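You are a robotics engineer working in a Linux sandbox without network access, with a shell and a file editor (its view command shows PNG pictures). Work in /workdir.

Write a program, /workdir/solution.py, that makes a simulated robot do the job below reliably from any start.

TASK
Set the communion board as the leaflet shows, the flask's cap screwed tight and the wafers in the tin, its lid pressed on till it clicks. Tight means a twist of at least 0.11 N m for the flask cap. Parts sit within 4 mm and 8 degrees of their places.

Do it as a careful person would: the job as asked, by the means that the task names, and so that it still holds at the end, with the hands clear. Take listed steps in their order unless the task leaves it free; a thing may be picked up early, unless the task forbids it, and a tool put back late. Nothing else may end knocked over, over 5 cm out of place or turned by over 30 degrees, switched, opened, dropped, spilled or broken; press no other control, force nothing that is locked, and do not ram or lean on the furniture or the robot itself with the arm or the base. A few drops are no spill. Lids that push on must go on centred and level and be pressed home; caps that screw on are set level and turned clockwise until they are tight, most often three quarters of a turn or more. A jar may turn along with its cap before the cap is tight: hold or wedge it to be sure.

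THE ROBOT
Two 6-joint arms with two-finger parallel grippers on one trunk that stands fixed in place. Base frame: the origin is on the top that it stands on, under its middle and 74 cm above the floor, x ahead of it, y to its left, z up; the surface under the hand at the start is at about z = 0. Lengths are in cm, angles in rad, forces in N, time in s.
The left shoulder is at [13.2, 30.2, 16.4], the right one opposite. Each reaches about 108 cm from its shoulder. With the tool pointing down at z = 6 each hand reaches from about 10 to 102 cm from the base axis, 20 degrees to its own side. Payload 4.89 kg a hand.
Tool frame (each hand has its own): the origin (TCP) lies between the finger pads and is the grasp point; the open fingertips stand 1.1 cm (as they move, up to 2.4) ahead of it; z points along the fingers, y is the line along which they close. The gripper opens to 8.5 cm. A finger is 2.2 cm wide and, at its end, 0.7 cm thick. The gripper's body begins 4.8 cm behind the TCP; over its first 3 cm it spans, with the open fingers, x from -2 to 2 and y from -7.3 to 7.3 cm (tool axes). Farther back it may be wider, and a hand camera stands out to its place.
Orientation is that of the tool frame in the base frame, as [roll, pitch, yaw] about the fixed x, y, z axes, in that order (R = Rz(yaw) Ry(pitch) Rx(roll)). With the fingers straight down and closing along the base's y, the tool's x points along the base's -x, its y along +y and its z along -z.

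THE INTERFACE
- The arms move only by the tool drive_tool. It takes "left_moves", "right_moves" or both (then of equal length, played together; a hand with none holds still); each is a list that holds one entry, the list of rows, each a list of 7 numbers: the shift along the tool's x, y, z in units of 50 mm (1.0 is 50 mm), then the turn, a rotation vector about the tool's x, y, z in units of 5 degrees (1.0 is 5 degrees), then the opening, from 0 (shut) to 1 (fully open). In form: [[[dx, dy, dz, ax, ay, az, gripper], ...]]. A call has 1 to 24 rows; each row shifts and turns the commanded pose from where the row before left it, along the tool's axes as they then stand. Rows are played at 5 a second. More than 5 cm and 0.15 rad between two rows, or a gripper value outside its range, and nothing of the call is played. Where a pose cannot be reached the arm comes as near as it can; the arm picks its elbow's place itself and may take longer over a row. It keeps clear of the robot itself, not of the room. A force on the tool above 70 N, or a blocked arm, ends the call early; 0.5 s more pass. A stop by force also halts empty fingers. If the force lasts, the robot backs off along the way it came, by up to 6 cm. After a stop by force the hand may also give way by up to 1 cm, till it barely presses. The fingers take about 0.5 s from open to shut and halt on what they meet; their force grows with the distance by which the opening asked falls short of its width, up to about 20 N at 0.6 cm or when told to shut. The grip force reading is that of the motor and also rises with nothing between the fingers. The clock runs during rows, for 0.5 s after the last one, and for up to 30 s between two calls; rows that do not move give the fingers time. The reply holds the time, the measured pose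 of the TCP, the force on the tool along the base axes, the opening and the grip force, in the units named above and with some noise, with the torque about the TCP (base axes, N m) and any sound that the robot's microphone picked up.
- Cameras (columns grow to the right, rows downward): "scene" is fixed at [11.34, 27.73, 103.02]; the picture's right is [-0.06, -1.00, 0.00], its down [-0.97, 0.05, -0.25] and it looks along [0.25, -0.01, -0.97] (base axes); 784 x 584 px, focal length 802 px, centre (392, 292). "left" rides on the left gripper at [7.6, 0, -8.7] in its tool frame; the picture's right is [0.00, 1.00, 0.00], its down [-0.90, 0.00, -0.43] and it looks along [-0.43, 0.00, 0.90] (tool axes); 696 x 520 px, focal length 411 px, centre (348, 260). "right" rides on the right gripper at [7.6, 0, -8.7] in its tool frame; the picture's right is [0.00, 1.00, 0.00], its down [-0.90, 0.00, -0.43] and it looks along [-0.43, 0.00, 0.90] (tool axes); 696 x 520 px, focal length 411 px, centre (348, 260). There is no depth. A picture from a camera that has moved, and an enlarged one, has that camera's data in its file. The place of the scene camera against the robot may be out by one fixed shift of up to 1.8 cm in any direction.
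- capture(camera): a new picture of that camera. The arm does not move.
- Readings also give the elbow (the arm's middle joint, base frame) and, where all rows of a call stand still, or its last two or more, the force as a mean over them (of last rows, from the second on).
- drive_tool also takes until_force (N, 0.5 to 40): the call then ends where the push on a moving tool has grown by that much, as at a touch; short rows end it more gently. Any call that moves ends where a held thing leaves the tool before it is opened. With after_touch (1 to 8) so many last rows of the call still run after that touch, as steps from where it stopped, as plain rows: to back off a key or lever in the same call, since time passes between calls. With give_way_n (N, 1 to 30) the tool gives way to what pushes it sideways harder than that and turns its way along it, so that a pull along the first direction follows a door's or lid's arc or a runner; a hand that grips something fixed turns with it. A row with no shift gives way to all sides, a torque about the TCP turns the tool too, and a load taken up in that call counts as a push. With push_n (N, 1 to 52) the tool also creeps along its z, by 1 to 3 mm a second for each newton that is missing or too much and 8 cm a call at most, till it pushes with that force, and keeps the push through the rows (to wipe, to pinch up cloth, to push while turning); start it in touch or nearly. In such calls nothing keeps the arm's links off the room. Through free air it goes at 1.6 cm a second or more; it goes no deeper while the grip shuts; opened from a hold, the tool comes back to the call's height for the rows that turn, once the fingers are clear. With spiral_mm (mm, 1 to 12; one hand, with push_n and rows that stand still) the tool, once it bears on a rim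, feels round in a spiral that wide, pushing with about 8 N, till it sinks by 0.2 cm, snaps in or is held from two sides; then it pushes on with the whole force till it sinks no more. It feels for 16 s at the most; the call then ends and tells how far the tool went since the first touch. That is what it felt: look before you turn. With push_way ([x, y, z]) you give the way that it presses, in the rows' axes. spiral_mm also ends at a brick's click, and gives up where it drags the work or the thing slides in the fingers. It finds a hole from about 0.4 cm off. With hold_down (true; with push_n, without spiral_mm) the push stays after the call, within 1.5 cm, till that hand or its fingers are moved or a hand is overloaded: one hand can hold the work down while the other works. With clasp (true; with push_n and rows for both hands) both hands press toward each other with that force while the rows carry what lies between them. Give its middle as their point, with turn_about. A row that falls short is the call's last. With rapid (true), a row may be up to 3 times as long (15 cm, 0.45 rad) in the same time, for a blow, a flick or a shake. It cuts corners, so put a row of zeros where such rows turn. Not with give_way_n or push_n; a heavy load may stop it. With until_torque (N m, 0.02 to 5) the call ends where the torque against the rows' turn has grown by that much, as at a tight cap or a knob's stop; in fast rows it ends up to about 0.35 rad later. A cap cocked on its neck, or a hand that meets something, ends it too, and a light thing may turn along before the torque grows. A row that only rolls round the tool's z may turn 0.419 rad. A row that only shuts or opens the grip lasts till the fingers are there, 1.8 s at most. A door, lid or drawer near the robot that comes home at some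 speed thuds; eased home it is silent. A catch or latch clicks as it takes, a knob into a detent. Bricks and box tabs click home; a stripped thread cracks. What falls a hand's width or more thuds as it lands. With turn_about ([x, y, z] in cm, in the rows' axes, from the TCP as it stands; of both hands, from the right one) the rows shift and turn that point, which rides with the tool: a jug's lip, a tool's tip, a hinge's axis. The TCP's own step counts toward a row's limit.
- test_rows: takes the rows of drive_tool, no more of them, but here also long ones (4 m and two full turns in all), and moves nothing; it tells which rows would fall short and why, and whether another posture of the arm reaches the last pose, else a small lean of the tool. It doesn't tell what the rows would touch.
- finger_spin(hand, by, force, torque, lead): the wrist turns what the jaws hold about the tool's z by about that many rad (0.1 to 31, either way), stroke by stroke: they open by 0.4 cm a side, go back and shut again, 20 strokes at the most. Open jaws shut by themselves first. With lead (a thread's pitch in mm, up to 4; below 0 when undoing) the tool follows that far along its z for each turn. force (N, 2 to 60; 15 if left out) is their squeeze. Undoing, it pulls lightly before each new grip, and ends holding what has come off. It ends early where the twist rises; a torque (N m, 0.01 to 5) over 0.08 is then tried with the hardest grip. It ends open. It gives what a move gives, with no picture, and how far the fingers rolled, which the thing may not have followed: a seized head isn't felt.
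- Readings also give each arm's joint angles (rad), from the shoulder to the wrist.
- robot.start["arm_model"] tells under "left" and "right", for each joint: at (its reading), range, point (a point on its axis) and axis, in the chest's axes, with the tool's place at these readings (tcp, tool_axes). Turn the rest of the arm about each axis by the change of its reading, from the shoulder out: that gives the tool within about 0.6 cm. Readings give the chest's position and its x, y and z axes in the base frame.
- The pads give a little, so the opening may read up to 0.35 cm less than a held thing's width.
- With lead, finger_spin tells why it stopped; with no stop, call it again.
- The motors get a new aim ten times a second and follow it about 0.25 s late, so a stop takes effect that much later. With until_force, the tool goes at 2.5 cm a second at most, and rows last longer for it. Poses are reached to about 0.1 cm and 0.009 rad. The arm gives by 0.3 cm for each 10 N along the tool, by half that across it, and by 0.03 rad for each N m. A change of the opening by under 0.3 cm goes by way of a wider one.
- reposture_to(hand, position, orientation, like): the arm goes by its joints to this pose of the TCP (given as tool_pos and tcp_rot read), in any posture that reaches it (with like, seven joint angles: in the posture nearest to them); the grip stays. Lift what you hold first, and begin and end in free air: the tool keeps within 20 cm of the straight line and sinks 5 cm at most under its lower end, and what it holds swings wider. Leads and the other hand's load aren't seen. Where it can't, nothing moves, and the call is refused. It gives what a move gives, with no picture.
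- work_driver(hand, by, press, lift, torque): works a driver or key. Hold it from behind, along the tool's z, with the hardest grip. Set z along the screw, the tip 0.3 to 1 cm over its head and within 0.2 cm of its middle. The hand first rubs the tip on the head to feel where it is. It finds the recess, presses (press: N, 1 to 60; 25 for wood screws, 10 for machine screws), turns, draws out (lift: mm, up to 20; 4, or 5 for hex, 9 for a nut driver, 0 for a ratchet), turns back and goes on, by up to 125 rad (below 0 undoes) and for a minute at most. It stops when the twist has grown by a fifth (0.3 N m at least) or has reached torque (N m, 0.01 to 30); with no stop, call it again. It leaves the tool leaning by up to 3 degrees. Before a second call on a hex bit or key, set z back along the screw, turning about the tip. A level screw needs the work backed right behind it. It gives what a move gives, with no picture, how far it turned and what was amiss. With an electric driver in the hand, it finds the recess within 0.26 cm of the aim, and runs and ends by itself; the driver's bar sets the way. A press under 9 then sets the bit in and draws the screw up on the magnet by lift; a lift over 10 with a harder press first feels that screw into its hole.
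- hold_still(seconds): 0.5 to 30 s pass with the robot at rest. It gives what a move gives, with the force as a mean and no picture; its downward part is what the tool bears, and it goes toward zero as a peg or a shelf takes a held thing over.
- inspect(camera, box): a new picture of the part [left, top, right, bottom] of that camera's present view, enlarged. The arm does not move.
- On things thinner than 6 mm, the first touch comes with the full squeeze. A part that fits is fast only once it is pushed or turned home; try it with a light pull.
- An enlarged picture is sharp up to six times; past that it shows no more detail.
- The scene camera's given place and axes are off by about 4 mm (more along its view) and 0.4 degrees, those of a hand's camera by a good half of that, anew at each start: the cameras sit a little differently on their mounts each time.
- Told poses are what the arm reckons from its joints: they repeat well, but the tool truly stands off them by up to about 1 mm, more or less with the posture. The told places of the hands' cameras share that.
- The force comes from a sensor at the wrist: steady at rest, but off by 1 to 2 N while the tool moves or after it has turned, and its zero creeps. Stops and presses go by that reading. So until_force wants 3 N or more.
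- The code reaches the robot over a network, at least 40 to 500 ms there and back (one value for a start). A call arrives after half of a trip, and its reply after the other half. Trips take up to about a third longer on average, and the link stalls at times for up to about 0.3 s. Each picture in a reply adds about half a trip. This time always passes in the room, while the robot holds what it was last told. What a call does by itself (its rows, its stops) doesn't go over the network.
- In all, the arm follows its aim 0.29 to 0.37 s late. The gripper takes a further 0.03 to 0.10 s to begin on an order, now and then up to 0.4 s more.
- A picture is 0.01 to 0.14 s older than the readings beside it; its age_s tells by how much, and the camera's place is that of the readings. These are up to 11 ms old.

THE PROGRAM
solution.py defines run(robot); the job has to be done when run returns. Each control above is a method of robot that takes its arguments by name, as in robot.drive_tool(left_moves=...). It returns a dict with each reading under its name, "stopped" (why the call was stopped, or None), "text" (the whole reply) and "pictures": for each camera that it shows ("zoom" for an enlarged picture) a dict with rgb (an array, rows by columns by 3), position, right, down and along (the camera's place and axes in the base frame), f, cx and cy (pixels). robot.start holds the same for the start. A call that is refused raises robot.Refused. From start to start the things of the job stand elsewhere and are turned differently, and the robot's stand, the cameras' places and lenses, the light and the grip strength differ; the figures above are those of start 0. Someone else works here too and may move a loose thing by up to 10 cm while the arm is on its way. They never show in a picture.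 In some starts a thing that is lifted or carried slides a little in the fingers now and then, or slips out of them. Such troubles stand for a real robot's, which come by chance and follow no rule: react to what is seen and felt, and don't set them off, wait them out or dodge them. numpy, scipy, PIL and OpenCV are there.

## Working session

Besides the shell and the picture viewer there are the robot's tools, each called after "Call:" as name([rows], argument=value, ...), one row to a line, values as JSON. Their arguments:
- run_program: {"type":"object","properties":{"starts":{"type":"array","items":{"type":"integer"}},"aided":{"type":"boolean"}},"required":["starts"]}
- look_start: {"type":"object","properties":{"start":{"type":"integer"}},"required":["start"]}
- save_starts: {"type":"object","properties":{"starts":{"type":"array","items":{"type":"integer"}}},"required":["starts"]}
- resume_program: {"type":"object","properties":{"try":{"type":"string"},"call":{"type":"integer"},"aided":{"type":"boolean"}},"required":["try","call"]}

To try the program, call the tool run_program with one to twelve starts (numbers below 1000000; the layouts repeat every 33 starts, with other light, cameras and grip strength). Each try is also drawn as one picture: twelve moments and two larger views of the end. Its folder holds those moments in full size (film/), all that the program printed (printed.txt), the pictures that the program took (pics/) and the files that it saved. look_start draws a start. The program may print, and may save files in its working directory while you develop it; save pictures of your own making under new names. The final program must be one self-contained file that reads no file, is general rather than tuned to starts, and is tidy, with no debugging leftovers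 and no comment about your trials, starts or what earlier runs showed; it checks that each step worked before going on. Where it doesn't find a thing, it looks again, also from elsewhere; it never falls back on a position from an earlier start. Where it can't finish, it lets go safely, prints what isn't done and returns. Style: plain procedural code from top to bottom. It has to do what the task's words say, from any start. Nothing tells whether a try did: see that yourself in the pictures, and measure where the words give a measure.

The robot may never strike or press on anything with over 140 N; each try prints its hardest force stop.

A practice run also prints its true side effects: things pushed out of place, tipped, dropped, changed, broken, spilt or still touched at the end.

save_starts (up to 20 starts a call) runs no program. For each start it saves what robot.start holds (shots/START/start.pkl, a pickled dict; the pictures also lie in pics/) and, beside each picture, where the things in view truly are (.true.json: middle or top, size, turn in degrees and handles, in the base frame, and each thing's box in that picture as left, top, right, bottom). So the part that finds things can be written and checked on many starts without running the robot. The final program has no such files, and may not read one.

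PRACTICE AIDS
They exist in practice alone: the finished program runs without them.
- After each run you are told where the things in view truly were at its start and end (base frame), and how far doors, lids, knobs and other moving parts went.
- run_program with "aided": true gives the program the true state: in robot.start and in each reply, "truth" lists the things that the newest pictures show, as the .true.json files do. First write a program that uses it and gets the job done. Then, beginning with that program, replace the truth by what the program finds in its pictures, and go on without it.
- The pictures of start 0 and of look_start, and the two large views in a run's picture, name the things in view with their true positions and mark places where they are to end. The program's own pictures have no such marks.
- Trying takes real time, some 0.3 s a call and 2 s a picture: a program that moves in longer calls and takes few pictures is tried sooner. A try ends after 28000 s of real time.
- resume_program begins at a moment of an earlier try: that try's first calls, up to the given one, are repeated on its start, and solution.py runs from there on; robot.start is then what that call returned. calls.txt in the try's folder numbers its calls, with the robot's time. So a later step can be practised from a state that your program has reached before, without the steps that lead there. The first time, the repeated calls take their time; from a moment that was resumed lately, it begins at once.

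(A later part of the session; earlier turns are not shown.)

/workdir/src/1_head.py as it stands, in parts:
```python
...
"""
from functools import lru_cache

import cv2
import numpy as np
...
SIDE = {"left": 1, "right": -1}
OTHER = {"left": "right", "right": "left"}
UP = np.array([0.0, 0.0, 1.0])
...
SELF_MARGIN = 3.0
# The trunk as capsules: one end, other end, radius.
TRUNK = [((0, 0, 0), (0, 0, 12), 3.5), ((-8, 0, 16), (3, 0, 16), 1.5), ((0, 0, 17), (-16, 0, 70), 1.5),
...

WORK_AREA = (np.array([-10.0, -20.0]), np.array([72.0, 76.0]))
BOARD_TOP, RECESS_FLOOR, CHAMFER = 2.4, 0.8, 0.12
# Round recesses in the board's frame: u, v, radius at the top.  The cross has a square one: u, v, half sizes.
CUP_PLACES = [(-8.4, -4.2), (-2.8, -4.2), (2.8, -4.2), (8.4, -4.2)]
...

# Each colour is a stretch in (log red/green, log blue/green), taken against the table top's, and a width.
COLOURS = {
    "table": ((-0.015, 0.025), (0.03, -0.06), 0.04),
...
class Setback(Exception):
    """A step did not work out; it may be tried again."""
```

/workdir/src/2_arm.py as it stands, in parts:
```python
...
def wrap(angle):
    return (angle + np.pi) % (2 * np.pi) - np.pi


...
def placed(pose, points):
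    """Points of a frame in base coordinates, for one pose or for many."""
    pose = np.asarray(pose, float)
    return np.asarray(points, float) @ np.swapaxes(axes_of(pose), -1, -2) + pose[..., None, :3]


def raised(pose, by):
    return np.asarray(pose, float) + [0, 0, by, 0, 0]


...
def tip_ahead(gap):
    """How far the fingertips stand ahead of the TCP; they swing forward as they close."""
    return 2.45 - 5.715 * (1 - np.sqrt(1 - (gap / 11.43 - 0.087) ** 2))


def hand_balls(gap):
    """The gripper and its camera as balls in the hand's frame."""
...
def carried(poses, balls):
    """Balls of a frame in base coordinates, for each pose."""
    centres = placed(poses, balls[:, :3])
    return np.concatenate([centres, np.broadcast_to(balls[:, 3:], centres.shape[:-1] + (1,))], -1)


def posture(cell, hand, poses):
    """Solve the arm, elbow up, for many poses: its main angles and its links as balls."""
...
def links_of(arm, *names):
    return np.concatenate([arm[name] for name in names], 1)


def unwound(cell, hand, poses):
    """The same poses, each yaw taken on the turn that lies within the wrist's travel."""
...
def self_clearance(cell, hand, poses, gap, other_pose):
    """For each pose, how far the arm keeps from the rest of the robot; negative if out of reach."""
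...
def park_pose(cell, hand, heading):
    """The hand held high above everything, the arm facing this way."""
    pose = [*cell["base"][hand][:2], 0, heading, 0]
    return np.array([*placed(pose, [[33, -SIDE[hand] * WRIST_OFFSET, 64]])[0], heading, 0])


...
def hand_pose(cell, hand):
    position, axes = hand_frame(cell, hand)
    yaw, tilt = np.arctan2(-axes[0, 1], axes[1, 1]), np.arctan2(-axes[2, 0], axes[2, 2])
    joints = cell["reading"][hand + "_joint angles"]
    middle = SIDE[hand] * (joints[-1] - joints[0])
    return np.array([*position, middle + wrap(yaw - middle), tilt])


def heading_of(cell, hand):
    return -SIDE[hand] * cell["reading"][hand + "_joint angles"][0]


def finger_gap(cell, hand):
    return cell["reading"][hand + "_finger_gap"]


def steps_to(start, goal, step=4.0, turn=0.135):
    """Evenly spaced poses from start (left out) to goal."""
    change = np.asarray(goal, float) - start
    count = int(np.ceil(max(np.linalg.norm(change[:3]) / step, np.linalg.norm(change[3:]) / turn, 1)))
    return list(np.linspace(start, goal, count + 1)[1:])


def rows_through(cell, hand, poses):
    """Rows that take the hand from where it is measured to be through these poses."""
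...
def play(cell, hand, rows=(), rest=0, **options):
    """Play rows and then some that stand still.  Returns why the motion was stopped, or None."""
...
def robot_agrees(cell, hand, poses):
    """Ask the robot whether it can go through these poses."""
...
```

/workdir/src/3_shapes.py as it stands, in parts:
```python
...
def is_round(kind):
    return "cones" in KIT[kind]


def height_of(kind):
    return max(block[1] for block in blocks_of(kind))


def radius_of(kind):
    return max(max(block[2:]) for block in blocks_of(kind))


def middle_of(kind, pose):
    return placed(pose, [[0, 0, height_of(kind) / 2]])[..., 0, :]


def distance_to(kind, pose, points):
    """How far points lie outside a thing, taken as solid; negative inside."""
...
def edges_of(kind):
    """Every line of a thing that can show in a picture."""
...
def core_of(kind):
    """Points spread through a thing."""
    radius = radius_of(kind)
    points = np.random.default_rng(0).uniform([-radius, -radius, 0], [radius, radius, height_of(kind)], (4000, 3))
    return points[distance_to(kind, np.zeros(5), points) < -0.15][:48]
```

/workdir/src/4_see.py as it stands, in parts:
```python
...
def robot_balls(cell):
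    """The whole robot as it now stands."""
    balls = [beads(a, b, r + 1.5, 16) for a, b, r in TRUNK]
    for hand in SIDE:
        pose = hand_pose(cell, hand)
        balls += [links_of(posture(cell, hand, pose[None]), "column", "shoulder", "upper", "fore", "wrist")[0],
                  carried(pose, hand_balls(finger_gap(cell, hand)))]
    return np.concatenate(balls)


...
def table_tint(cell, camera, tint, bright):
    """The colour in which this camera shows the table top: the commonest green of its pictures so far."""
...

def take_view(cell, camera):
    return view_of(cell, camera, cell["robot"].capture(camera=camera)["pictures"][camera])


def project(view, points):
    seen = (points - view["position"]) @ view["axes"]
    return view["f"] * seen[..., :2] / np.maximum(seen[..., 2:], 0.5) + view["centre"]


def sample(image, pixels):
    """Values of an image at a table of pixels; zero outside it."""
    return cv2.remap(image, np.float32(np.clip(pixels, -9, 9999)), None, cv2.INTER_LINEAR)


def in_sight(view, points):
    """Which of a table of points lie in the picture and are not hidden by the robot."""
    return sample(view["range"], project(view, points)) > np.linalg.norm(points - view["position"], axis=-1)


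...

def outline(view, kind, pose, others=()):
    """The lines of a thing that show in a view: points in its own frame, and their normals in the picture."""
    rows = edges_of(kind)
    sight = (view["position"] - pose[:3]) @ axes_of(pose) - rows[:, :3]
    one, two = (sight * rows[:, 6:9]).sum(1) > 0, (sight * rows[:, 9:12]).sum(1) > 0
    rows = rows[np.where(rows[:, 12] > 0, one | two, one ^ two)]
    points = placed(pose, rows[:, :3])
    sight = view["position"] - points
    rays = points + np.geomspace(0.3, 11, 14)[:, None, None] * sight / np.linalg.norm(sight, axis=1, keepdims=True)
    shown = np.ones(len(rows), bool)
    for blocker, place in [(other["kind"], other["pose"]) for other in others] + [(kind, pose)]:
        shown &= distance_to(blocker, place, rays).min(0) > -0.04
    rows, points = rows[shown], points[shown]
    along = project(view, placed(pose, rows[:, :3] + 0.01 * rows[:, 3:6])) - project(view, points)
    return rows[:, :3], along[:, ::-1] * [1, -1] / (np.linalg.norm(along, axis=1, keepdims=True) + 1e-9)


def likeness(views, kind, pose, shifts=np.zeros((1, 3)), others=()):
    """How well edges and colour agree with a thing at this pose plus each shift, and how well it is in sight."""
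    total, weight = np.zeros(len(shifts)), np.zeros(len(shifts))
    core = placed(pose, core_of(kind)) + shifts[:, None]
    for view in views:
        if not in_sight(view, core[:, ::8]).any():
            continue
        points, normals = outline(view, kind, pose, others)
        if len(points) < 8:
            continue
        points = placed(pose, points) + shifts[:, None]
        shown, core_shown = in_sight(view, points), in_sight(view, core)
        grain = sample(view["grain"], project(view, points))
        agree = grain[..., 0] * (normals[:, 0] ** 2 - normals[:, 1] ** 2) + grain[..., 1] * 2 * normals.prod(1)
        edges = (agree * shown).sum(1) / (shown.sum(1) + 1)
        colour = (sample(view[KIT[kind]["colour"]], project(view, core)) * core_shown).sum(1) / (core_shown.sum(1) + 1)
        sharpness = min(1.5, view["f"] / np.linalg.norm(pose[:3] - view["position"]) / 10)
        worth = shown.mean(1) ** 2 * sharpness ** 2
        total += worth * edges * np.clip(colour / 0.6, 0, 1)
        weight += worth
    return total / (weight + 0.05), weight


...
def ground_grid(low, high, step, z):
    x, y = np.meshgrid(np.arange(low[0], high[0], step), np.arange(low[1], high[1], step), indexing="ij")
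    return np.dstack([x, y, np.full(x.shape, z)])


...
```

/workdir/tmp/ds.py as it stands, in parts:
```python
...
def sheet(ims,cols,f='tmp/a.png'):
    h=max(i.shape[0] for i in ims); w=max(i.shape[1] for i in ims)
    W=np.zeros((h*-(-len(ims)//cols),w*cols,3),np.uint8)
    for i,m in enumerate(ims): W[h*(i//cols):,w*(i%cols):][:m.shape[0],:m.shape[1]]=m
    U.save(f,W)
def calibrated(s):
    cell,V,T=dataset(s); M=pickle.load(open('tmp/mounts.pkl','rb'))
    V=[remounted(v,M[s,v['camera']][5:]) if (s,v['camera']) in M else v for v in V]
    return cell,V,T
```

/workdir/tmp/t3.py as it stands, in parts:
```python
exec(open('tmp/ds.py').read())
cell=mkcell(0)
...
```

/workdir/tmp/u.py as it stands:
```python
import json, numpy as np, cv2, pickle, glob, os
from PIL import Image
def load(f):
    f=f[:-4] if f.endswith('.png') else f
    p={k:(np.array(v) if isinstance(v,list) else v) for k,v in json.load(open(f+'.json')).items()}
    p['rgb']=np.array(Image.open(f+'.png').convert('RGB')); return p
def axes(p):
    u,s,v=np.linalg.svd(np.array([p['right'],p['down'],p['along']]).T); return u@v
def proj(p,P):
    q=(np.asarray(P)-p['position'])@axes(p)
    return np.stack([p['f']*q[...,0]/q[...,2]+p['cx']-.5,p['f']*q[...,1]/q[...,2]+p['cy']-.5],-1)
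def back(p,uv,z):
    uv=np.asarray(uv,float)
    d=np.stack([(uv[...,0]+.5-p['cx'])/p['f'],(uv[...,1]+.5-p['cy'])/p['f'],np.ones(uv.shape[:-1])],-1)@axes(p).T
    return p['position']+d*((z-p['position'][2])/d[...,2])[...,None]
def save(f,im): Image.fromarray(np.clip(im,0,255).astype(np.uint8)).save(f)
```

```bash
cd /workdir && python3 - <<'E'
s=open('src/1_head.py').read()
s=s.replace('''
# Each colour is''','''# How each part is gripped: its width there, the height of the contact, and how far behind the fingertips that may lie.
GRIP = {"flask": (3.55, 4.2, 1.8), "cap": (2.69, 1.4, 1.1), "tin": (5.11, 2.3, 1.2), "wafers": (3.36, 3.1, 1.3),
        "lid": (5.23, 1.6, 1.3), "plate": (5.8, 3.1, 1.3), "cross": (0.6, 7.7, 1.9), "cup": (3.17, 3.75, 1.5)}
# The leaflet's steps: the part, its place on the board, the height of its foot there and of the rim it goes past.
STEPS = [("flask", (-9.2, 3.0), RECESS_FLOOR, BOARD_TOP), ("cap", (-9.2, 3.0), 7.4, 8.6),
         ("tin", (8.8, 3.0), RECESS_FLOOR, BOARD_TOP), ("wafers", (8.8, 3.0), 1.25, 3.8), ("lid", (8.8, 3.0), 3.3, 3.8),
         ("plate", (1.6, 3.0), RECESS_FLOOR, BOARD_TOP), ("cross", (-4.2, 3.0), RECESS_FLOOR, BOARD_TOP),
         *[("cup", place, RECESS_FLOOR, BOARD_TOP) for place in CUP_PLACES]]
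COVERS = ("cap", "lid")

# Each colour is''')
s=s.replace('''WORK_AREA = (np.array([-10.0, -20.0]), np.array([72.0, 76.0]))
''','')
s=s.replace('''# The trunk as''','''WORK_AREA = (np.array([-10.0, -22.0]), np.array([72.0, 80.0]))
CLUTTER_TOP = 28
# The trunk as''')
open('src/1_head.py','w').write(s)

s=open('src/3_shapes.py').read()
s+='''

def resting(kind, x, y, support=0.0, yaw=0.0, tilt=0.0):
    """The pose of a part that rests on a level surface with its middle over this point."""
    pose = np.array([0, 0, 0, yaw, tilt], float)
    pose[:3] = *([x, y] - middle_of(kind, pose)[:2]), support - placed(pose, edges_of(kind)[:, :3])[:, 2].min()
    return pose


def top_of(kind, pose):
    return placed(pose, edges_of(kind)[:, :3])[:, 2].max()


def part_at(hand_poses, hold):
    """Where a held part is, given its pose in the hand's frame."""
    return np.concatenate([placed(hand_poses, hold[None, :3])[..., 0, :], hand_poses[..., 3:] + hold[3:]], -1)


def hand_for(part_poses, hold):
    """Where the hand must be for its part to be at these poses."""
    poses = part_poses - hold * [0, 0, 0, 1, 1]
    return poses + part_poses - part_at(poses, hold)
'''
open('src/3_shapes.py','w').write(s)

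s=open('src/4_see.py').read()
s=s.replace('''def outline(view''','''def clear_of(view, points, things):
    """Which points are not hidden by these things."""
    sight = view["position"] - points
    rays = points + np.geomspace(0.3, 11, 14)[:, None, None] * sight / np.linalg.norm(sight, axis=1, keepdims=True)
    clear = np.ones(len(points), bool)
    for thing in things:
        clear &= distance_to(thing["kind"], thing["pose"], rays).min(0) > -0.04
    return clear


def outline(view''')
a=s.index('    points = placed(pose, rows[:, :3])\n    sight ='); b=s.index('    along = project')
s=s[:a]+'''    rows = rows[clear_of(view, placed(pose, rows[:, :3]), [*others, {"kind": kind, "pose": pose}])]
    points = placed(pose, rows[:, :3])
'''+s[b:]
s=s.replace('''        shown, core_shown = in_sight(view, points), in_sight(view, core)
''','''        shown = in_sight(view, points)
        core_shown = in_sight(view, core) & clear_of(view, placed(pose, core_of(kind)), others)
''')
s=s.replace('worth = shown.mean(1) ** 2 * sharpness ** 2','worth = shown.mean(1) * core_shown.mean(1) * sharpness ** 2')
a=s.index('def take_view'); b=s.index('def project')
s=s[:a]+s[b:]
open('src/4_see.py','w').write(s)
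E
cat > src/5_plan.py <<'E'


# ---------------------------------------------------------------- what is in the way

def carve(cell, view):
    """What lies between a camera and bare table top is empty: lower the map of unknown clutter accordingly."""
    bare = cv2.erode(cv2.medianBlur(view["table"], 7), np.ones((3, 3))) * (view["range"] > 900)
    for z in range(0, CLUTTER_TOP, 2):
        empty = sample(bare, project(view, ground_grid(*WORK_AREA, 1.0, z))) > 0
        cell["clutter"][empty] = np.minimum(cell["clutter"][empty], z)


def chart_clutter(cell):
    """Strike the known things from the clutter map and work out the distance to the rest."""
    ground = ground_grid(*WORK_AREA, 1.0, 0)
    for thing in cell["things"]:
        for z in (1.0, 2.8):
            cell["clutter"][distance_to(thing["kind"], thing["pose"], ground + z * UP) < 1.6] = 0
    for base in cell["base"].values():
        cell["clutter"][np.linalg.norm(ground[..., :2] - base[:2], axis=-1) < 10] = 0
    solid = np.arange(CLUTTER_TOP + 10) < ndimage.grey_opening(cell["clutter"], 2)[..., None]
    cell["leeway"] = ndimage.distance_transform_edt(~solid) - ndimage.distance_transform_edt(solid)


def clutter_gap(cell, balls):
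    index = np.moveaxis(balls[..., :3] - [*WORK_AREA[0], 0], -1, 0)
    return (ndimage.map_coordinates(cell["leeway"], index, order=1, mode="nearest") - balls[..., 3]).min(-1)


def thing_gaps(things, balls):
    """For each thing and each set of balls, their least distance, counted up to 5 cm."""
    gaps = np.full((len(things) + 1, *balls.shape[:-1]), 5.0)
    for gap, thing in zip(gaps, things):
        kind, pose = thing["kind"], thing["pose"]
        apart = np.linalg.norm(balls[..., :3] - middle_of(kind, pose), axis=-1) - balls[..., 3]
        near = apart < 1.2 * radius_of(kind) + height_of(kind) / 2 + 5
        gap[near] = np.minimum(distance_to(kind, pose, balls[near][:, :3]) - balls[near][:, 3], 5)
    return gaps.min(-1)


def others_than(cell, thing):
    return [other for other in cell["things"] if other is not thing]


def part_balls(kind):
    points = edges_of(kind)[:, :3]
    points = points[::len(points) // 60 | 1]
    return np.column_stack([points, np.zeros(len(points))])


def moving_balls(cell, hand, poses, gap):
    arm = posture(cell, hand, poses)
    return np.concatenate([carried(poses, hand_balls(gap)), links_of(arm, "fore", "wrist")], 1)


def swing_range(cell, hand):
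    """The headings between which an arm can swing without its low shoulder sweeping over something tall."""
    now, limits = heading_of(cell, hand), []
    for end in (-3.1, 3.1):
        headings = np.linspace(now, end, 60)
        arm = posture(cell, hand, np.array([park_pose(cell, hand, heading) for heading in headings]))
        gaps = thing_gaps(cell["things"], arm["shoulder"]).min(0)
        limits.append(headings[np.cumprod(gaps > min(0.6, gaps[0] - 0.01)).sum() - 1] + 0.01 * np.sign(end))
    return limits


def within_swing(cell, hand, poses, limits):
    heading = posture(cell, hand, poses)["heading"]
    return (limits[0] <= heading) & (heading <= limits[1])


# ---------------------------------------------------------------- getting about

def routes(cell, hand, start, goal):
    """Ways from start to goal, the shorter first, each as a rise, a crossing and a descent."""
    base, options = cell["base"][hand][:2], []
    polar = [[np.hypot(*(pose[:2] - base)), np.arctan2(*(pose[:2] - base)[::-1])] for pose in (start, goal)]
    lowest = min(max(start[2], goal[2]), 24)
    heights = [(start[2], goal[2])] + [(lowest + lift,) * 2 for lift in (0, 1.5, 3, 5, 7, 10, 14, 19, 25)]
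    heights += [(max(start[2], level), max(goal[2], level)) for level in (16, 24, 32)]
    for first, last in set(heights):
        ends = raised(start, first - start[2]), raised(goal, last - goal[2])
        for bulge in (None, 0, -8, 8, -18, 18):
            fine = np.linspace(*ends, 200)
            if bulge is not None:
                away, angle = np.linspace(*polar, 200).T
                away += bulge * np.sin(np.linspace(0, np.pi, 200))
                fine[:, :2] = base + away[:, None] * np.column_stack([np.cos(angle), np.sin(angle)])
            change = np.diff(fine, axis=0)
            rows = np.maximum(np.linalg.norm(change[:, :3], axis=1) / 3.5, np.linalg.norm(change[:, 3:], axis=1) / 0.11)
            marks = np.linspace(0, rows.sum(), int(rows.sum()) + 2)[1:-1]
            crossing = [*fine[1:][np.searchsorted(rows.cumsum(), marks)], ends[1]]
            length = np.linalg.norm(change[:, :3], axis=1).sum() + abs(first - start[2]) + abs(last - goal[2])
            options.append((length, steps_to(start, ends[0], 3), crossing, steps_to(ends[1], goal, 3)))
    return [option[1:] for option in sorted(options, key=lambda option: option[0])]


def find_route(cell, hand, goal):
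    """Poses that lead to the goal with room to spare, or None."""
    start, other, gap = hand_pose(cell, hand), hand_pose(cell, OTHER[hand]), max(finger_gap(cell, hand), cell["gap"][hand])
    goal, load, limits = unwound(cell, hand, goal)[0], cell["load"].get(hand), swing_range(cell, hand)
    if self_clearance(cell, hand, goal[None], gap, other)[0] < SELF_MARGIN - 0.5:
        return None
    needed = min(SELF_MARGIN, self_clearance(cell, hand, np.array([start, goal]), gap, other).min() - 0.2)
    options = routes(cell, hand, start, goal)
    for margin in (1.8, 0.6):
        for rise, crossing, descent in options:
            poses = np.array([start, *rise, *crossing, *descent])
            if not (posture(cell, hand, poses[2:])["ok"] & within_swing(cell, hand, poses[2:], limits)).all():
                continue
            balls = moving_balls(cell, hand, poses, gap)
            if load:
                balls = np.concatenate([balls, carried(part_at(poses, load["hold"]), part_balls(load["kind"]))], 1)
            known = np.minimum(thing_gaps(cell["things"], balls).min(0), (balls[..., 2] - balls[..., 3]).min(1))
            unknown = clutter_gap(cell, balls)
            if (known[len(rise):-len(descent)].min() < margin or known.min() < min(known[0], known[-1], 0.6) - 0.3
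                    or unknown.min() < min(unknown[0], unknown[-1], 2) + margin - 2.3
                    or self_clearance(cell, hand, poses[2:], gap, other).min() < needed):
                continue
            if robot_agrees(cell, hand, poses[1:]):
                return [*rise, rise[-1], *crossing, crossing[-1], *descent]
            needed += 0.3
    return None


def travel(cell, hand, goal):
    route = find_route(cell, hand, goal)
    if route is None:
        raise Setback(f"the {hand} hand has no clear way to {np.round(goal[:3])}")
    stopped = play(cell, hand, rows_through(cell, hand, route), rest=1)
    if stopped:
        raise Setback(f"the {hand} hand was stopped on its way")


def parking_places(cell, hand):
    """Where an idle arm may wait, each place with the trouble of getting there, the easiest first."""
    now, (low, high) = heading_of(cell, hand), swing_range(cell, hand)
    headings = [heading for heading in SIDE[hand] * np.arange(-0.6, 3, 0.35) if low < heading < high]
    prices = [(0.0, now)] + sorted((0.5 + 0.1 * abs(heading - now), heading) for heading in headings)
    return [(price, park_pose(cell, hand, heading)) for price, heading in prices]


def crowding(cell, hand, poses, gap, things):
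    """For each pose, a cost that grows as the hand comes near things; infinite where it would touch or can't reach."""
    balls, arm = moving_balls(cell, hand, poses, gap), posture(cell, hand, poses)
    gaps, unknown = thing_gaps(things, balls), clutter_gap(cell, balls)
    cost = 4 * np.exp(-np.maximum(gaps, 0) / 0.5).sum(0) + 3 * np.exp(-unknown / 1.2) + 3 * (abs(arm["roll"]) > 2.75)
    cost += 0.12 * abs(arm["roll"] - posture(cell, hand, hand_pose(cell, hand)[None])["roll"])
    usable = arm["ok"] & within_swing(cell, hand, poses, swing_range(cell, hand)) & (gaps.min(0) > 0.1)
    return np.where(usable & ((balls[..., 2] - 1.2 * balls[..., 3]).min(1) > 0.1) & (unknown > -2), cost, np.inf)


def choose(cell, hand, stations, limit=np.inf):
    """Take one pose at each station, and a waiting place for the other arm that leaves room for them all.

    A station is (poses, their costs, finger gap, how far above them the hand must also get).
    Returns (cost, waiting place, the index of the pose at each station), or None if nothing is cheaper than the limit.
    """
    best = None
    for price, park in parking_places(cell, OTHER[hand]):
        if price + sum(station[1].min() for station in stations) >= limit:
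            break
        chosen = []
        for poses, costs, gap, lift in stations:
            order = np.argsort(costs)[:np.isfinite(costs).sum()]
            room = np.minimum(*(self_clearance(cell, hand, raised(poses[order], up), gap, park) for up in (0, lift)))
            totals = np.where(room > SELF_MARGIN, costs[order] + 3 * np.exp(SELF_MARGIN - room), np.inf)
            chosen.append(order[totals.argmin()])
            price += totals.min()
        if price < limit:
            best, limit = (price, park, chosen), price
    return best


def go_to(cell, hand, goal, park):
    """Send the other arm to its waiting place and this hand to its goal."""
    other = OTHER[hand]
    if np.linalg.norm(hand_pose(cell, other)[:3] - park[:3]) > 2:
        if find_route(cell, other, park) is None:
            travel(cell, hand, park_pose(cell, hand, np.clip(0.6 * SIDE[hand], *swing_range(cell, hand))))
        travel(cell, other, park)
    cell["worker"] = hand
    travel(cell, hand, goal)


def go_to_best(cell, hand, poses, costs=0.0, lift=0.0):
    """Bring the hand above the best of these poses, and return that pose's index."""
    gap = max(finger_gap(cell, hand), cell["gap"][hand])
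    costs = costs + crowding(cell, hand, raised(poses, lift), gap, cell["things"])
    choice = choose(cell, hand, [(poses, costs, gap, lift)])
    if choice is None:
        raise Setback(f"the {hand} hand cannot get to {np.round(poses[0, :3])}")
    _, park, (index,) = choice
    go_to(cell, hand, raised(poses[index], lift), park)
    return index


# ---------------------------------------------------------------- choosing grips

def turns_of(kind, pose):
    """All the poses that leave a part standing or lying just as it is in this one, keeping the tilt."""
    if abs(np.sin(pose[4])) > 0.01:
        return pose[None]
    return pose + np.outer(np.arange(0, 2 * np.pi, np.pi / 12 if is_round(kind) else np.pi), [0, 0, 0, 1, 0])


def hold_for(kind, lean, ends):
    """The part's pose in the hand, leaning this much, gripped as deeply as both ends of its trip allow; or None.

    Each end is (the part's tilt there, how far above its lowest point the fingertips must stay).
    """
    width, height, bite = GRIP[kind]
    for tilt, clear in ends:
        above = resting(kind, 0, 0, tilt=tilt)[2] + height * np.cos(tilt) - clear
        bite = min(bite, (above - 1.1 * abs(np.sin(tilt - lean))) / max(np.cos(tilt - lean), 0.1))
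    if bite < 0.45:
        return None
    return np.array([-height * np.sin(lean), 0, bite - tip_ahead(width) - height * np.cos(lean), 0, lean])


def fingertip_height(poses, gap):
    return poses[..., 2] - tip_ahead(gap) * np.cos(poses[..., 4]) - 1.1 * abs(np.sin(poses[..., 4]))


def landing_poses(kind, hold, goal):
    """The hand's poses for each of the goal's: the part is down, or all but down with the fingertips at the rim."""
    poses = hand_for(goal["poses"], hold)
    poses[:, 2] += np.maximum(goal["ledge"] + 0.2 - fingertip_height(poses, GRIP[kind][0]), 0)
    return poses


def landing_costs(cell, hand, kind, poses, goal):
    """Crowding, and a little for having the camera on the side away from the board."""
    camera = placed(poses, [[-7.6, 0, 8.7]])[:, 0, :2]
    outside = np.linalg.norm(camera - cell["board"]["pose"][:2], axis=1)
    return (crowding(cell, hand, poses, GRIP[kind][0] + RELEASE_ROOM, cell["things"]) + goal["costs"]
            + 0.04 * (outside - outside.min()))


def look_lift(kind, pose, hand_poses):
    """How far above its gripping pose the hand stops for a last look."""
    return top_of(kind, pose) + 2.2 - fingertip_height(hand_poses, GRIP[kind][0]).min()


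def plan_trip(cell, thing, goal, limit=np.inf):
    """The cheapest way to grip a part and land it at the goal, or None."""
    kind, pose, best = thing["kind"], thing["pose"], None
    width, landing = GRIP[kind][0], goal["poses"][0, 4]
    stances = [turns_of(kind, pose)]
    if len(stances[0]) == 1:
        stances.append((pose * [1, 1, 1, 1, -1] + [0, 0, 0, np.pi, 0])[None])
    clear = max(0.3, goal["ledge"] - goal["poses"][0, 2] + 0.2 - LONGEST_FALL)
    for step in (0, 1, -1, 2, -2, 3, -3, 4, 5, 6):
        for hand, stance in product(sorted(goal["hands"], key=lambda hand: hand != cell["worker"]), stances):
            lean = wrap(stance[0, 4] - step * np.pi / 12)
            tilts = wrap(np.array([stance[0, 4], landing]) - lean)
            price = (np.where(tilts > 0, 2, -3) * tilts).sum() + 1.5 * (hand != cell["worker"]) + (hand not in cell["mount"])
            hold = hold_for(kind, lean, [(stance[0, 4], 0.3), (landing, clear)])
            if price >= limit or hold is None or not goal["tilts"][0] <= tilts[1] <= goal["tilts"][1]:
                continue
            picks, puts = hand_for(stance, hold), landing_poses(kind, hold, goal)
            picks[:, 4], puts[:, 4] = tilts
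            stations = [(picks, crowding(cell, hand, picks, width + GRIP_ROOM, others_than(cell, thing)),
                         width + GRIP_ROOM, look_lift(kind, pose, picks)),
                        (puts, landing_costs(cell, hand, kind, puts, goal), width + RELEASE_ROOM, goal["lift"] + 4)]
            choice = choose(cell, hand, stations, limit - price)
            if choice:
                limit = price + choice[0]
                best = {"cost": limit, "hand": hand, "park": choice[1], "pick": picks[choice[2][0]], "hold": hold, "goal": goal}
    return best
E
python3 - <<'E'
s=open('/workdir/src/1_head.py').read()
s=s.replace('from functools import lru_cache\n','from functools import lru_cache\nfrom itertools import product\n')
s=s.replace('''# The leaflet's steps''','''GRIP_ROOM, RELEASE_ROOM, LONGEST_FALL = 1.6, 0.9, 0.5
# The leaflet's steps''')
open('/workdir/src/1_head.py','w').write(s)
E
cat > tmp/t4.py <<'E'
exec(open('tmp/ds.py').read())
ims=[]
for s in (2,3,4,8,12,14):
    cell,V,T=calibrated(s)
    cell['clutter']=np.full(ground_grid(*WORK_AREA,1.,0).shape[:2],CLUTTER_TOP); cell['things']=T
    t0=time.time()
    for v in V:
        if v['camera']=='right': carve(cell,v)
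    t1=time.time(); chart_clutter(cell); print(t1-t0,time.time()-t1)
    h=ndimage.grey_opening(cell['clutter'],2)
    im=cv2.applyColorMap(np.uint8(h*9),cv2.COLORMAP_JET)[...,::-1].copy(); im[h==0]=255
    im=cv2.resize(im,None,fx=6,fy=6,interpolation=cv2.INTER_NEAREST)
    for t in T:
        for p in placed(t['pose'],edges_of(t['kind'])[:,:3]):
            q=((p[:2]-WORK_AREA[0]+.5)*6).astype(int); im[q[0],q[1]]=0
    ims.append(im[::-1,::-1])
sheet(ims,3)
E
python3 tmp/t4.py
```

```text
0.20174145698547363 0.07576799392700195
0.18210196495056152 0.09157681465148926
0.17506980895996094 0.09256339073181152
0.1887209415435791 0.09140610694885254
0.17458534240722656 0.08374428749084473
0.166365385055542 0.09263443946838379
```

View /workdir/tmp/a.png

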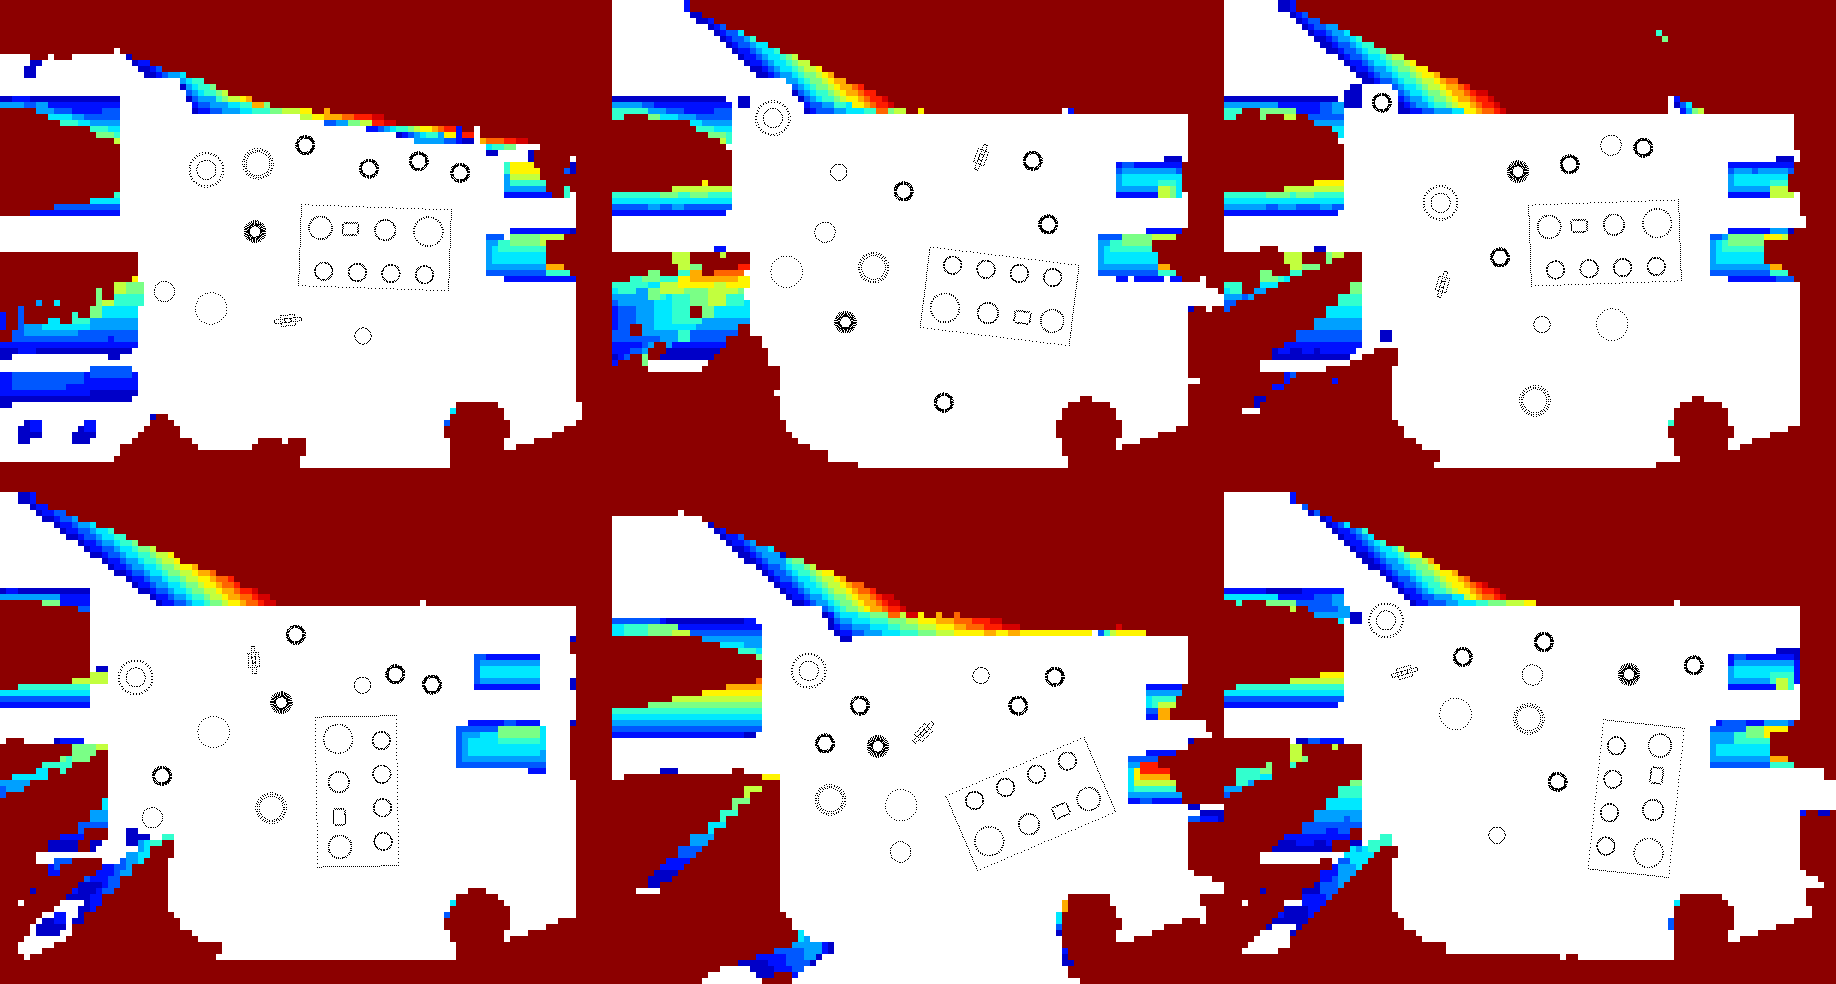

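```bash
cd /workdir && cat > tmp/t5.py <<'E'
exec(open('tmp/ds.py').read())
C=dict(table=(0,150,0),silver=(200,200,255),cream=(255,0,255),wood=(150,80,30),red=(255,0,0),gold=(255,230,0))
ims=[]
for s,ii in ((2,(1,2,7)),(12,(1,4,5))):
    cell,V,T=calibrated(s)
    for i in ii:
        v=V[i]; im=np.zeros_like(v['rgb'])
        for k,c in C.items(): im[v[k]>0]=c
        im[v['range']<900]//=2
        ims.append(cv2.resize(np.vstack([v['rgb'],im]),None,fx=.7,fy=.7,interpolation=cv2.INTER_AREA))
sheet(ims,3)
E
python3 tmp/t5.py
```

```text
(no output)
```

View /workdir/tmp/a.png

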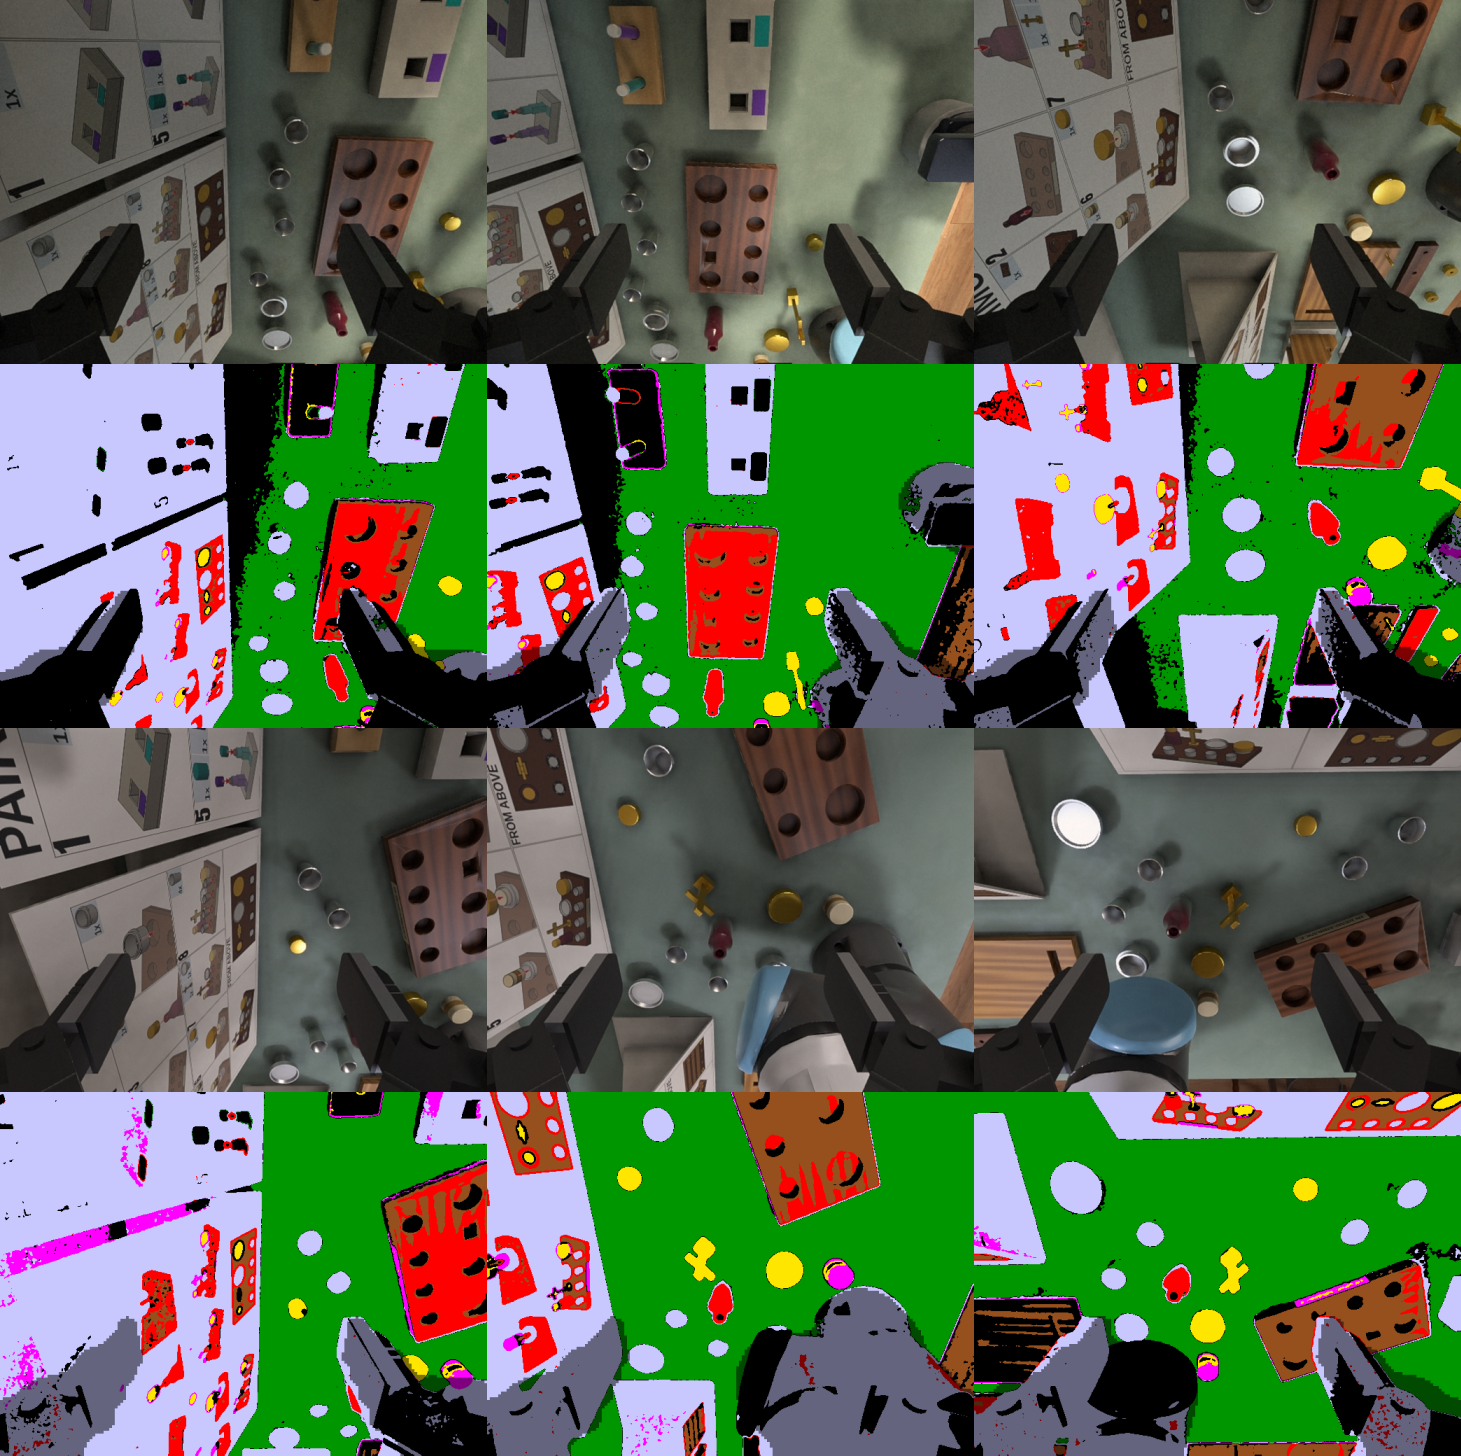

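```bash
cd /workdir && cat > tmp/t6.py <<'E'
exec(open('tmp/ds.py').read())
cell,V,T=calibrated(2)
v=V[1]; soft=np.log(cv2.GaussianBlur(np.float32(v['rgb']),(0,0),1.2)+8); tint=soft[...,::2]-soft[...,1:2]
t0=table_tint(cell,'right',tint,soft.max(-1)>np.log(36)); print(t0)
for y,x in ((40,335),(40,360),(40,390),(200,335),(40,300),(200,250)): print(v['rgb'][y:y+10,x:x+10].mean((0,1)),(tint[y:y+10,x:x+10]-t0).mean((0,1)),tint[y:y+10,x:x+10].std((0,1)))
E
python3 tmp/t6.py; python3 - <<'E'
import pickle,numpy as np
for s in range(33):
    st=pickle.load(open(f'/workdir/shots/{s}/start.pkl','rb'))
    print(s,np.round(st['left_tool_pos']).astype(int),'%.2f'%-st['left_joint angles'][0],np.round(st['right_tool_pos']).astype(int),'%.2f'%st['right_joint angles'][0],end=' | ' if s%3<2 else '\n')
E
```

```text
[-0.057 -0.162]
[55.27 63.37 57.9 ] [-0.062  0.084] [0.007 0.008]
[60.93 69.15 62.87] [-0.057  0.076] [0.007 0.01 ]
[49.84 55.49 50.08] [-0.038  0.073] [0.011 0.008]
[57.25 64.78 58.79] [-0.05   0.076] [0.007 0.01 ]
[103.31 102.6   98.33] [0.065 0.123] [0.003 0.004]
[96.42 94.74 90.81] [0.074 0.122] [0.006 0.006]
0 [43 49 30] 0.55 [47  3 31] 0.60 | 1 [13 78 31] 1.74 [39  4 31] 0.72 | 2 [32 35 25] 0.26 [47  4 26] 0.62
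3 [15 67 34] 1.73 [ 65 -28  27] 0.01 | 4 [ 40 105  28] 1.26 [46  9 28] 0.70 | 5 [30 77 31] 1.29 [47  8 32] 0.68
6 [39 51 35] 0.67 [47  9 28] 0.69 | 7 [14 79 33] 1.71 [47  9 30] 0.69 | 8 [35 89 33] 1.26 [56  0 30] 0.50
9 [40 50 35] 0.62 [39  2 33] 0.68 | 10 [52 60 26] 0.66 [47  1 26] 0.58 | 11 [42 47 32] 0.51 [ 65 -28  27] 0.01
12 [28 76 31] 1.34 [ 51 -28  27] 0.01 | 13 [43 49 31] 0.55 [ 65 -28  27] 0.01 | 14 [31 79 30] 1.27 [47  9 31] 0.69
15 [44 48 30] 0.52 [38  6 28] 0.74 | 16 [52 57 33] 0.61 [47  5 27] 0.63 | 17 [50 61 29] 0.69 [39  3 34] 0.69
18 [27 28 35] -0.03 [39  4 35] 0.71 | 19 [44 48 32] 0.51 [56 -1 25] 0.47 | 20 [50 36 33] 0.16 [47 -2 34] 0.53
21 [43 49 32] 0.56 [47  4 29] 0.61 | 22 [47 62 34] 0.76 [47  9 25] 0.69 | 23 [52 57 32] 0.59 [39  5 30] 0.72
24 [29 76 27] 1.32 [47  2 25] 0.58 | 25 [52 49 25] 0.44 [48  1 25] 0.57 | 26 [30 77 28] 1.30 [47  3 29] 0.61
27 [36 48 30] 0.65 [47  1 28] 0.58 | 28 [43 49 30] 0.55 [47  1 33] 0.58 | 29 [36 49 33] 0.68 [47  8 26] 0.68
30 [43 45 31] 0.44 [39  5 31] 0.73 | 31 [46 63 25] 0.78 [39  5 32] 0.73 | 32 [31 79 35] 1.27 [47  3 27] 0.61
```

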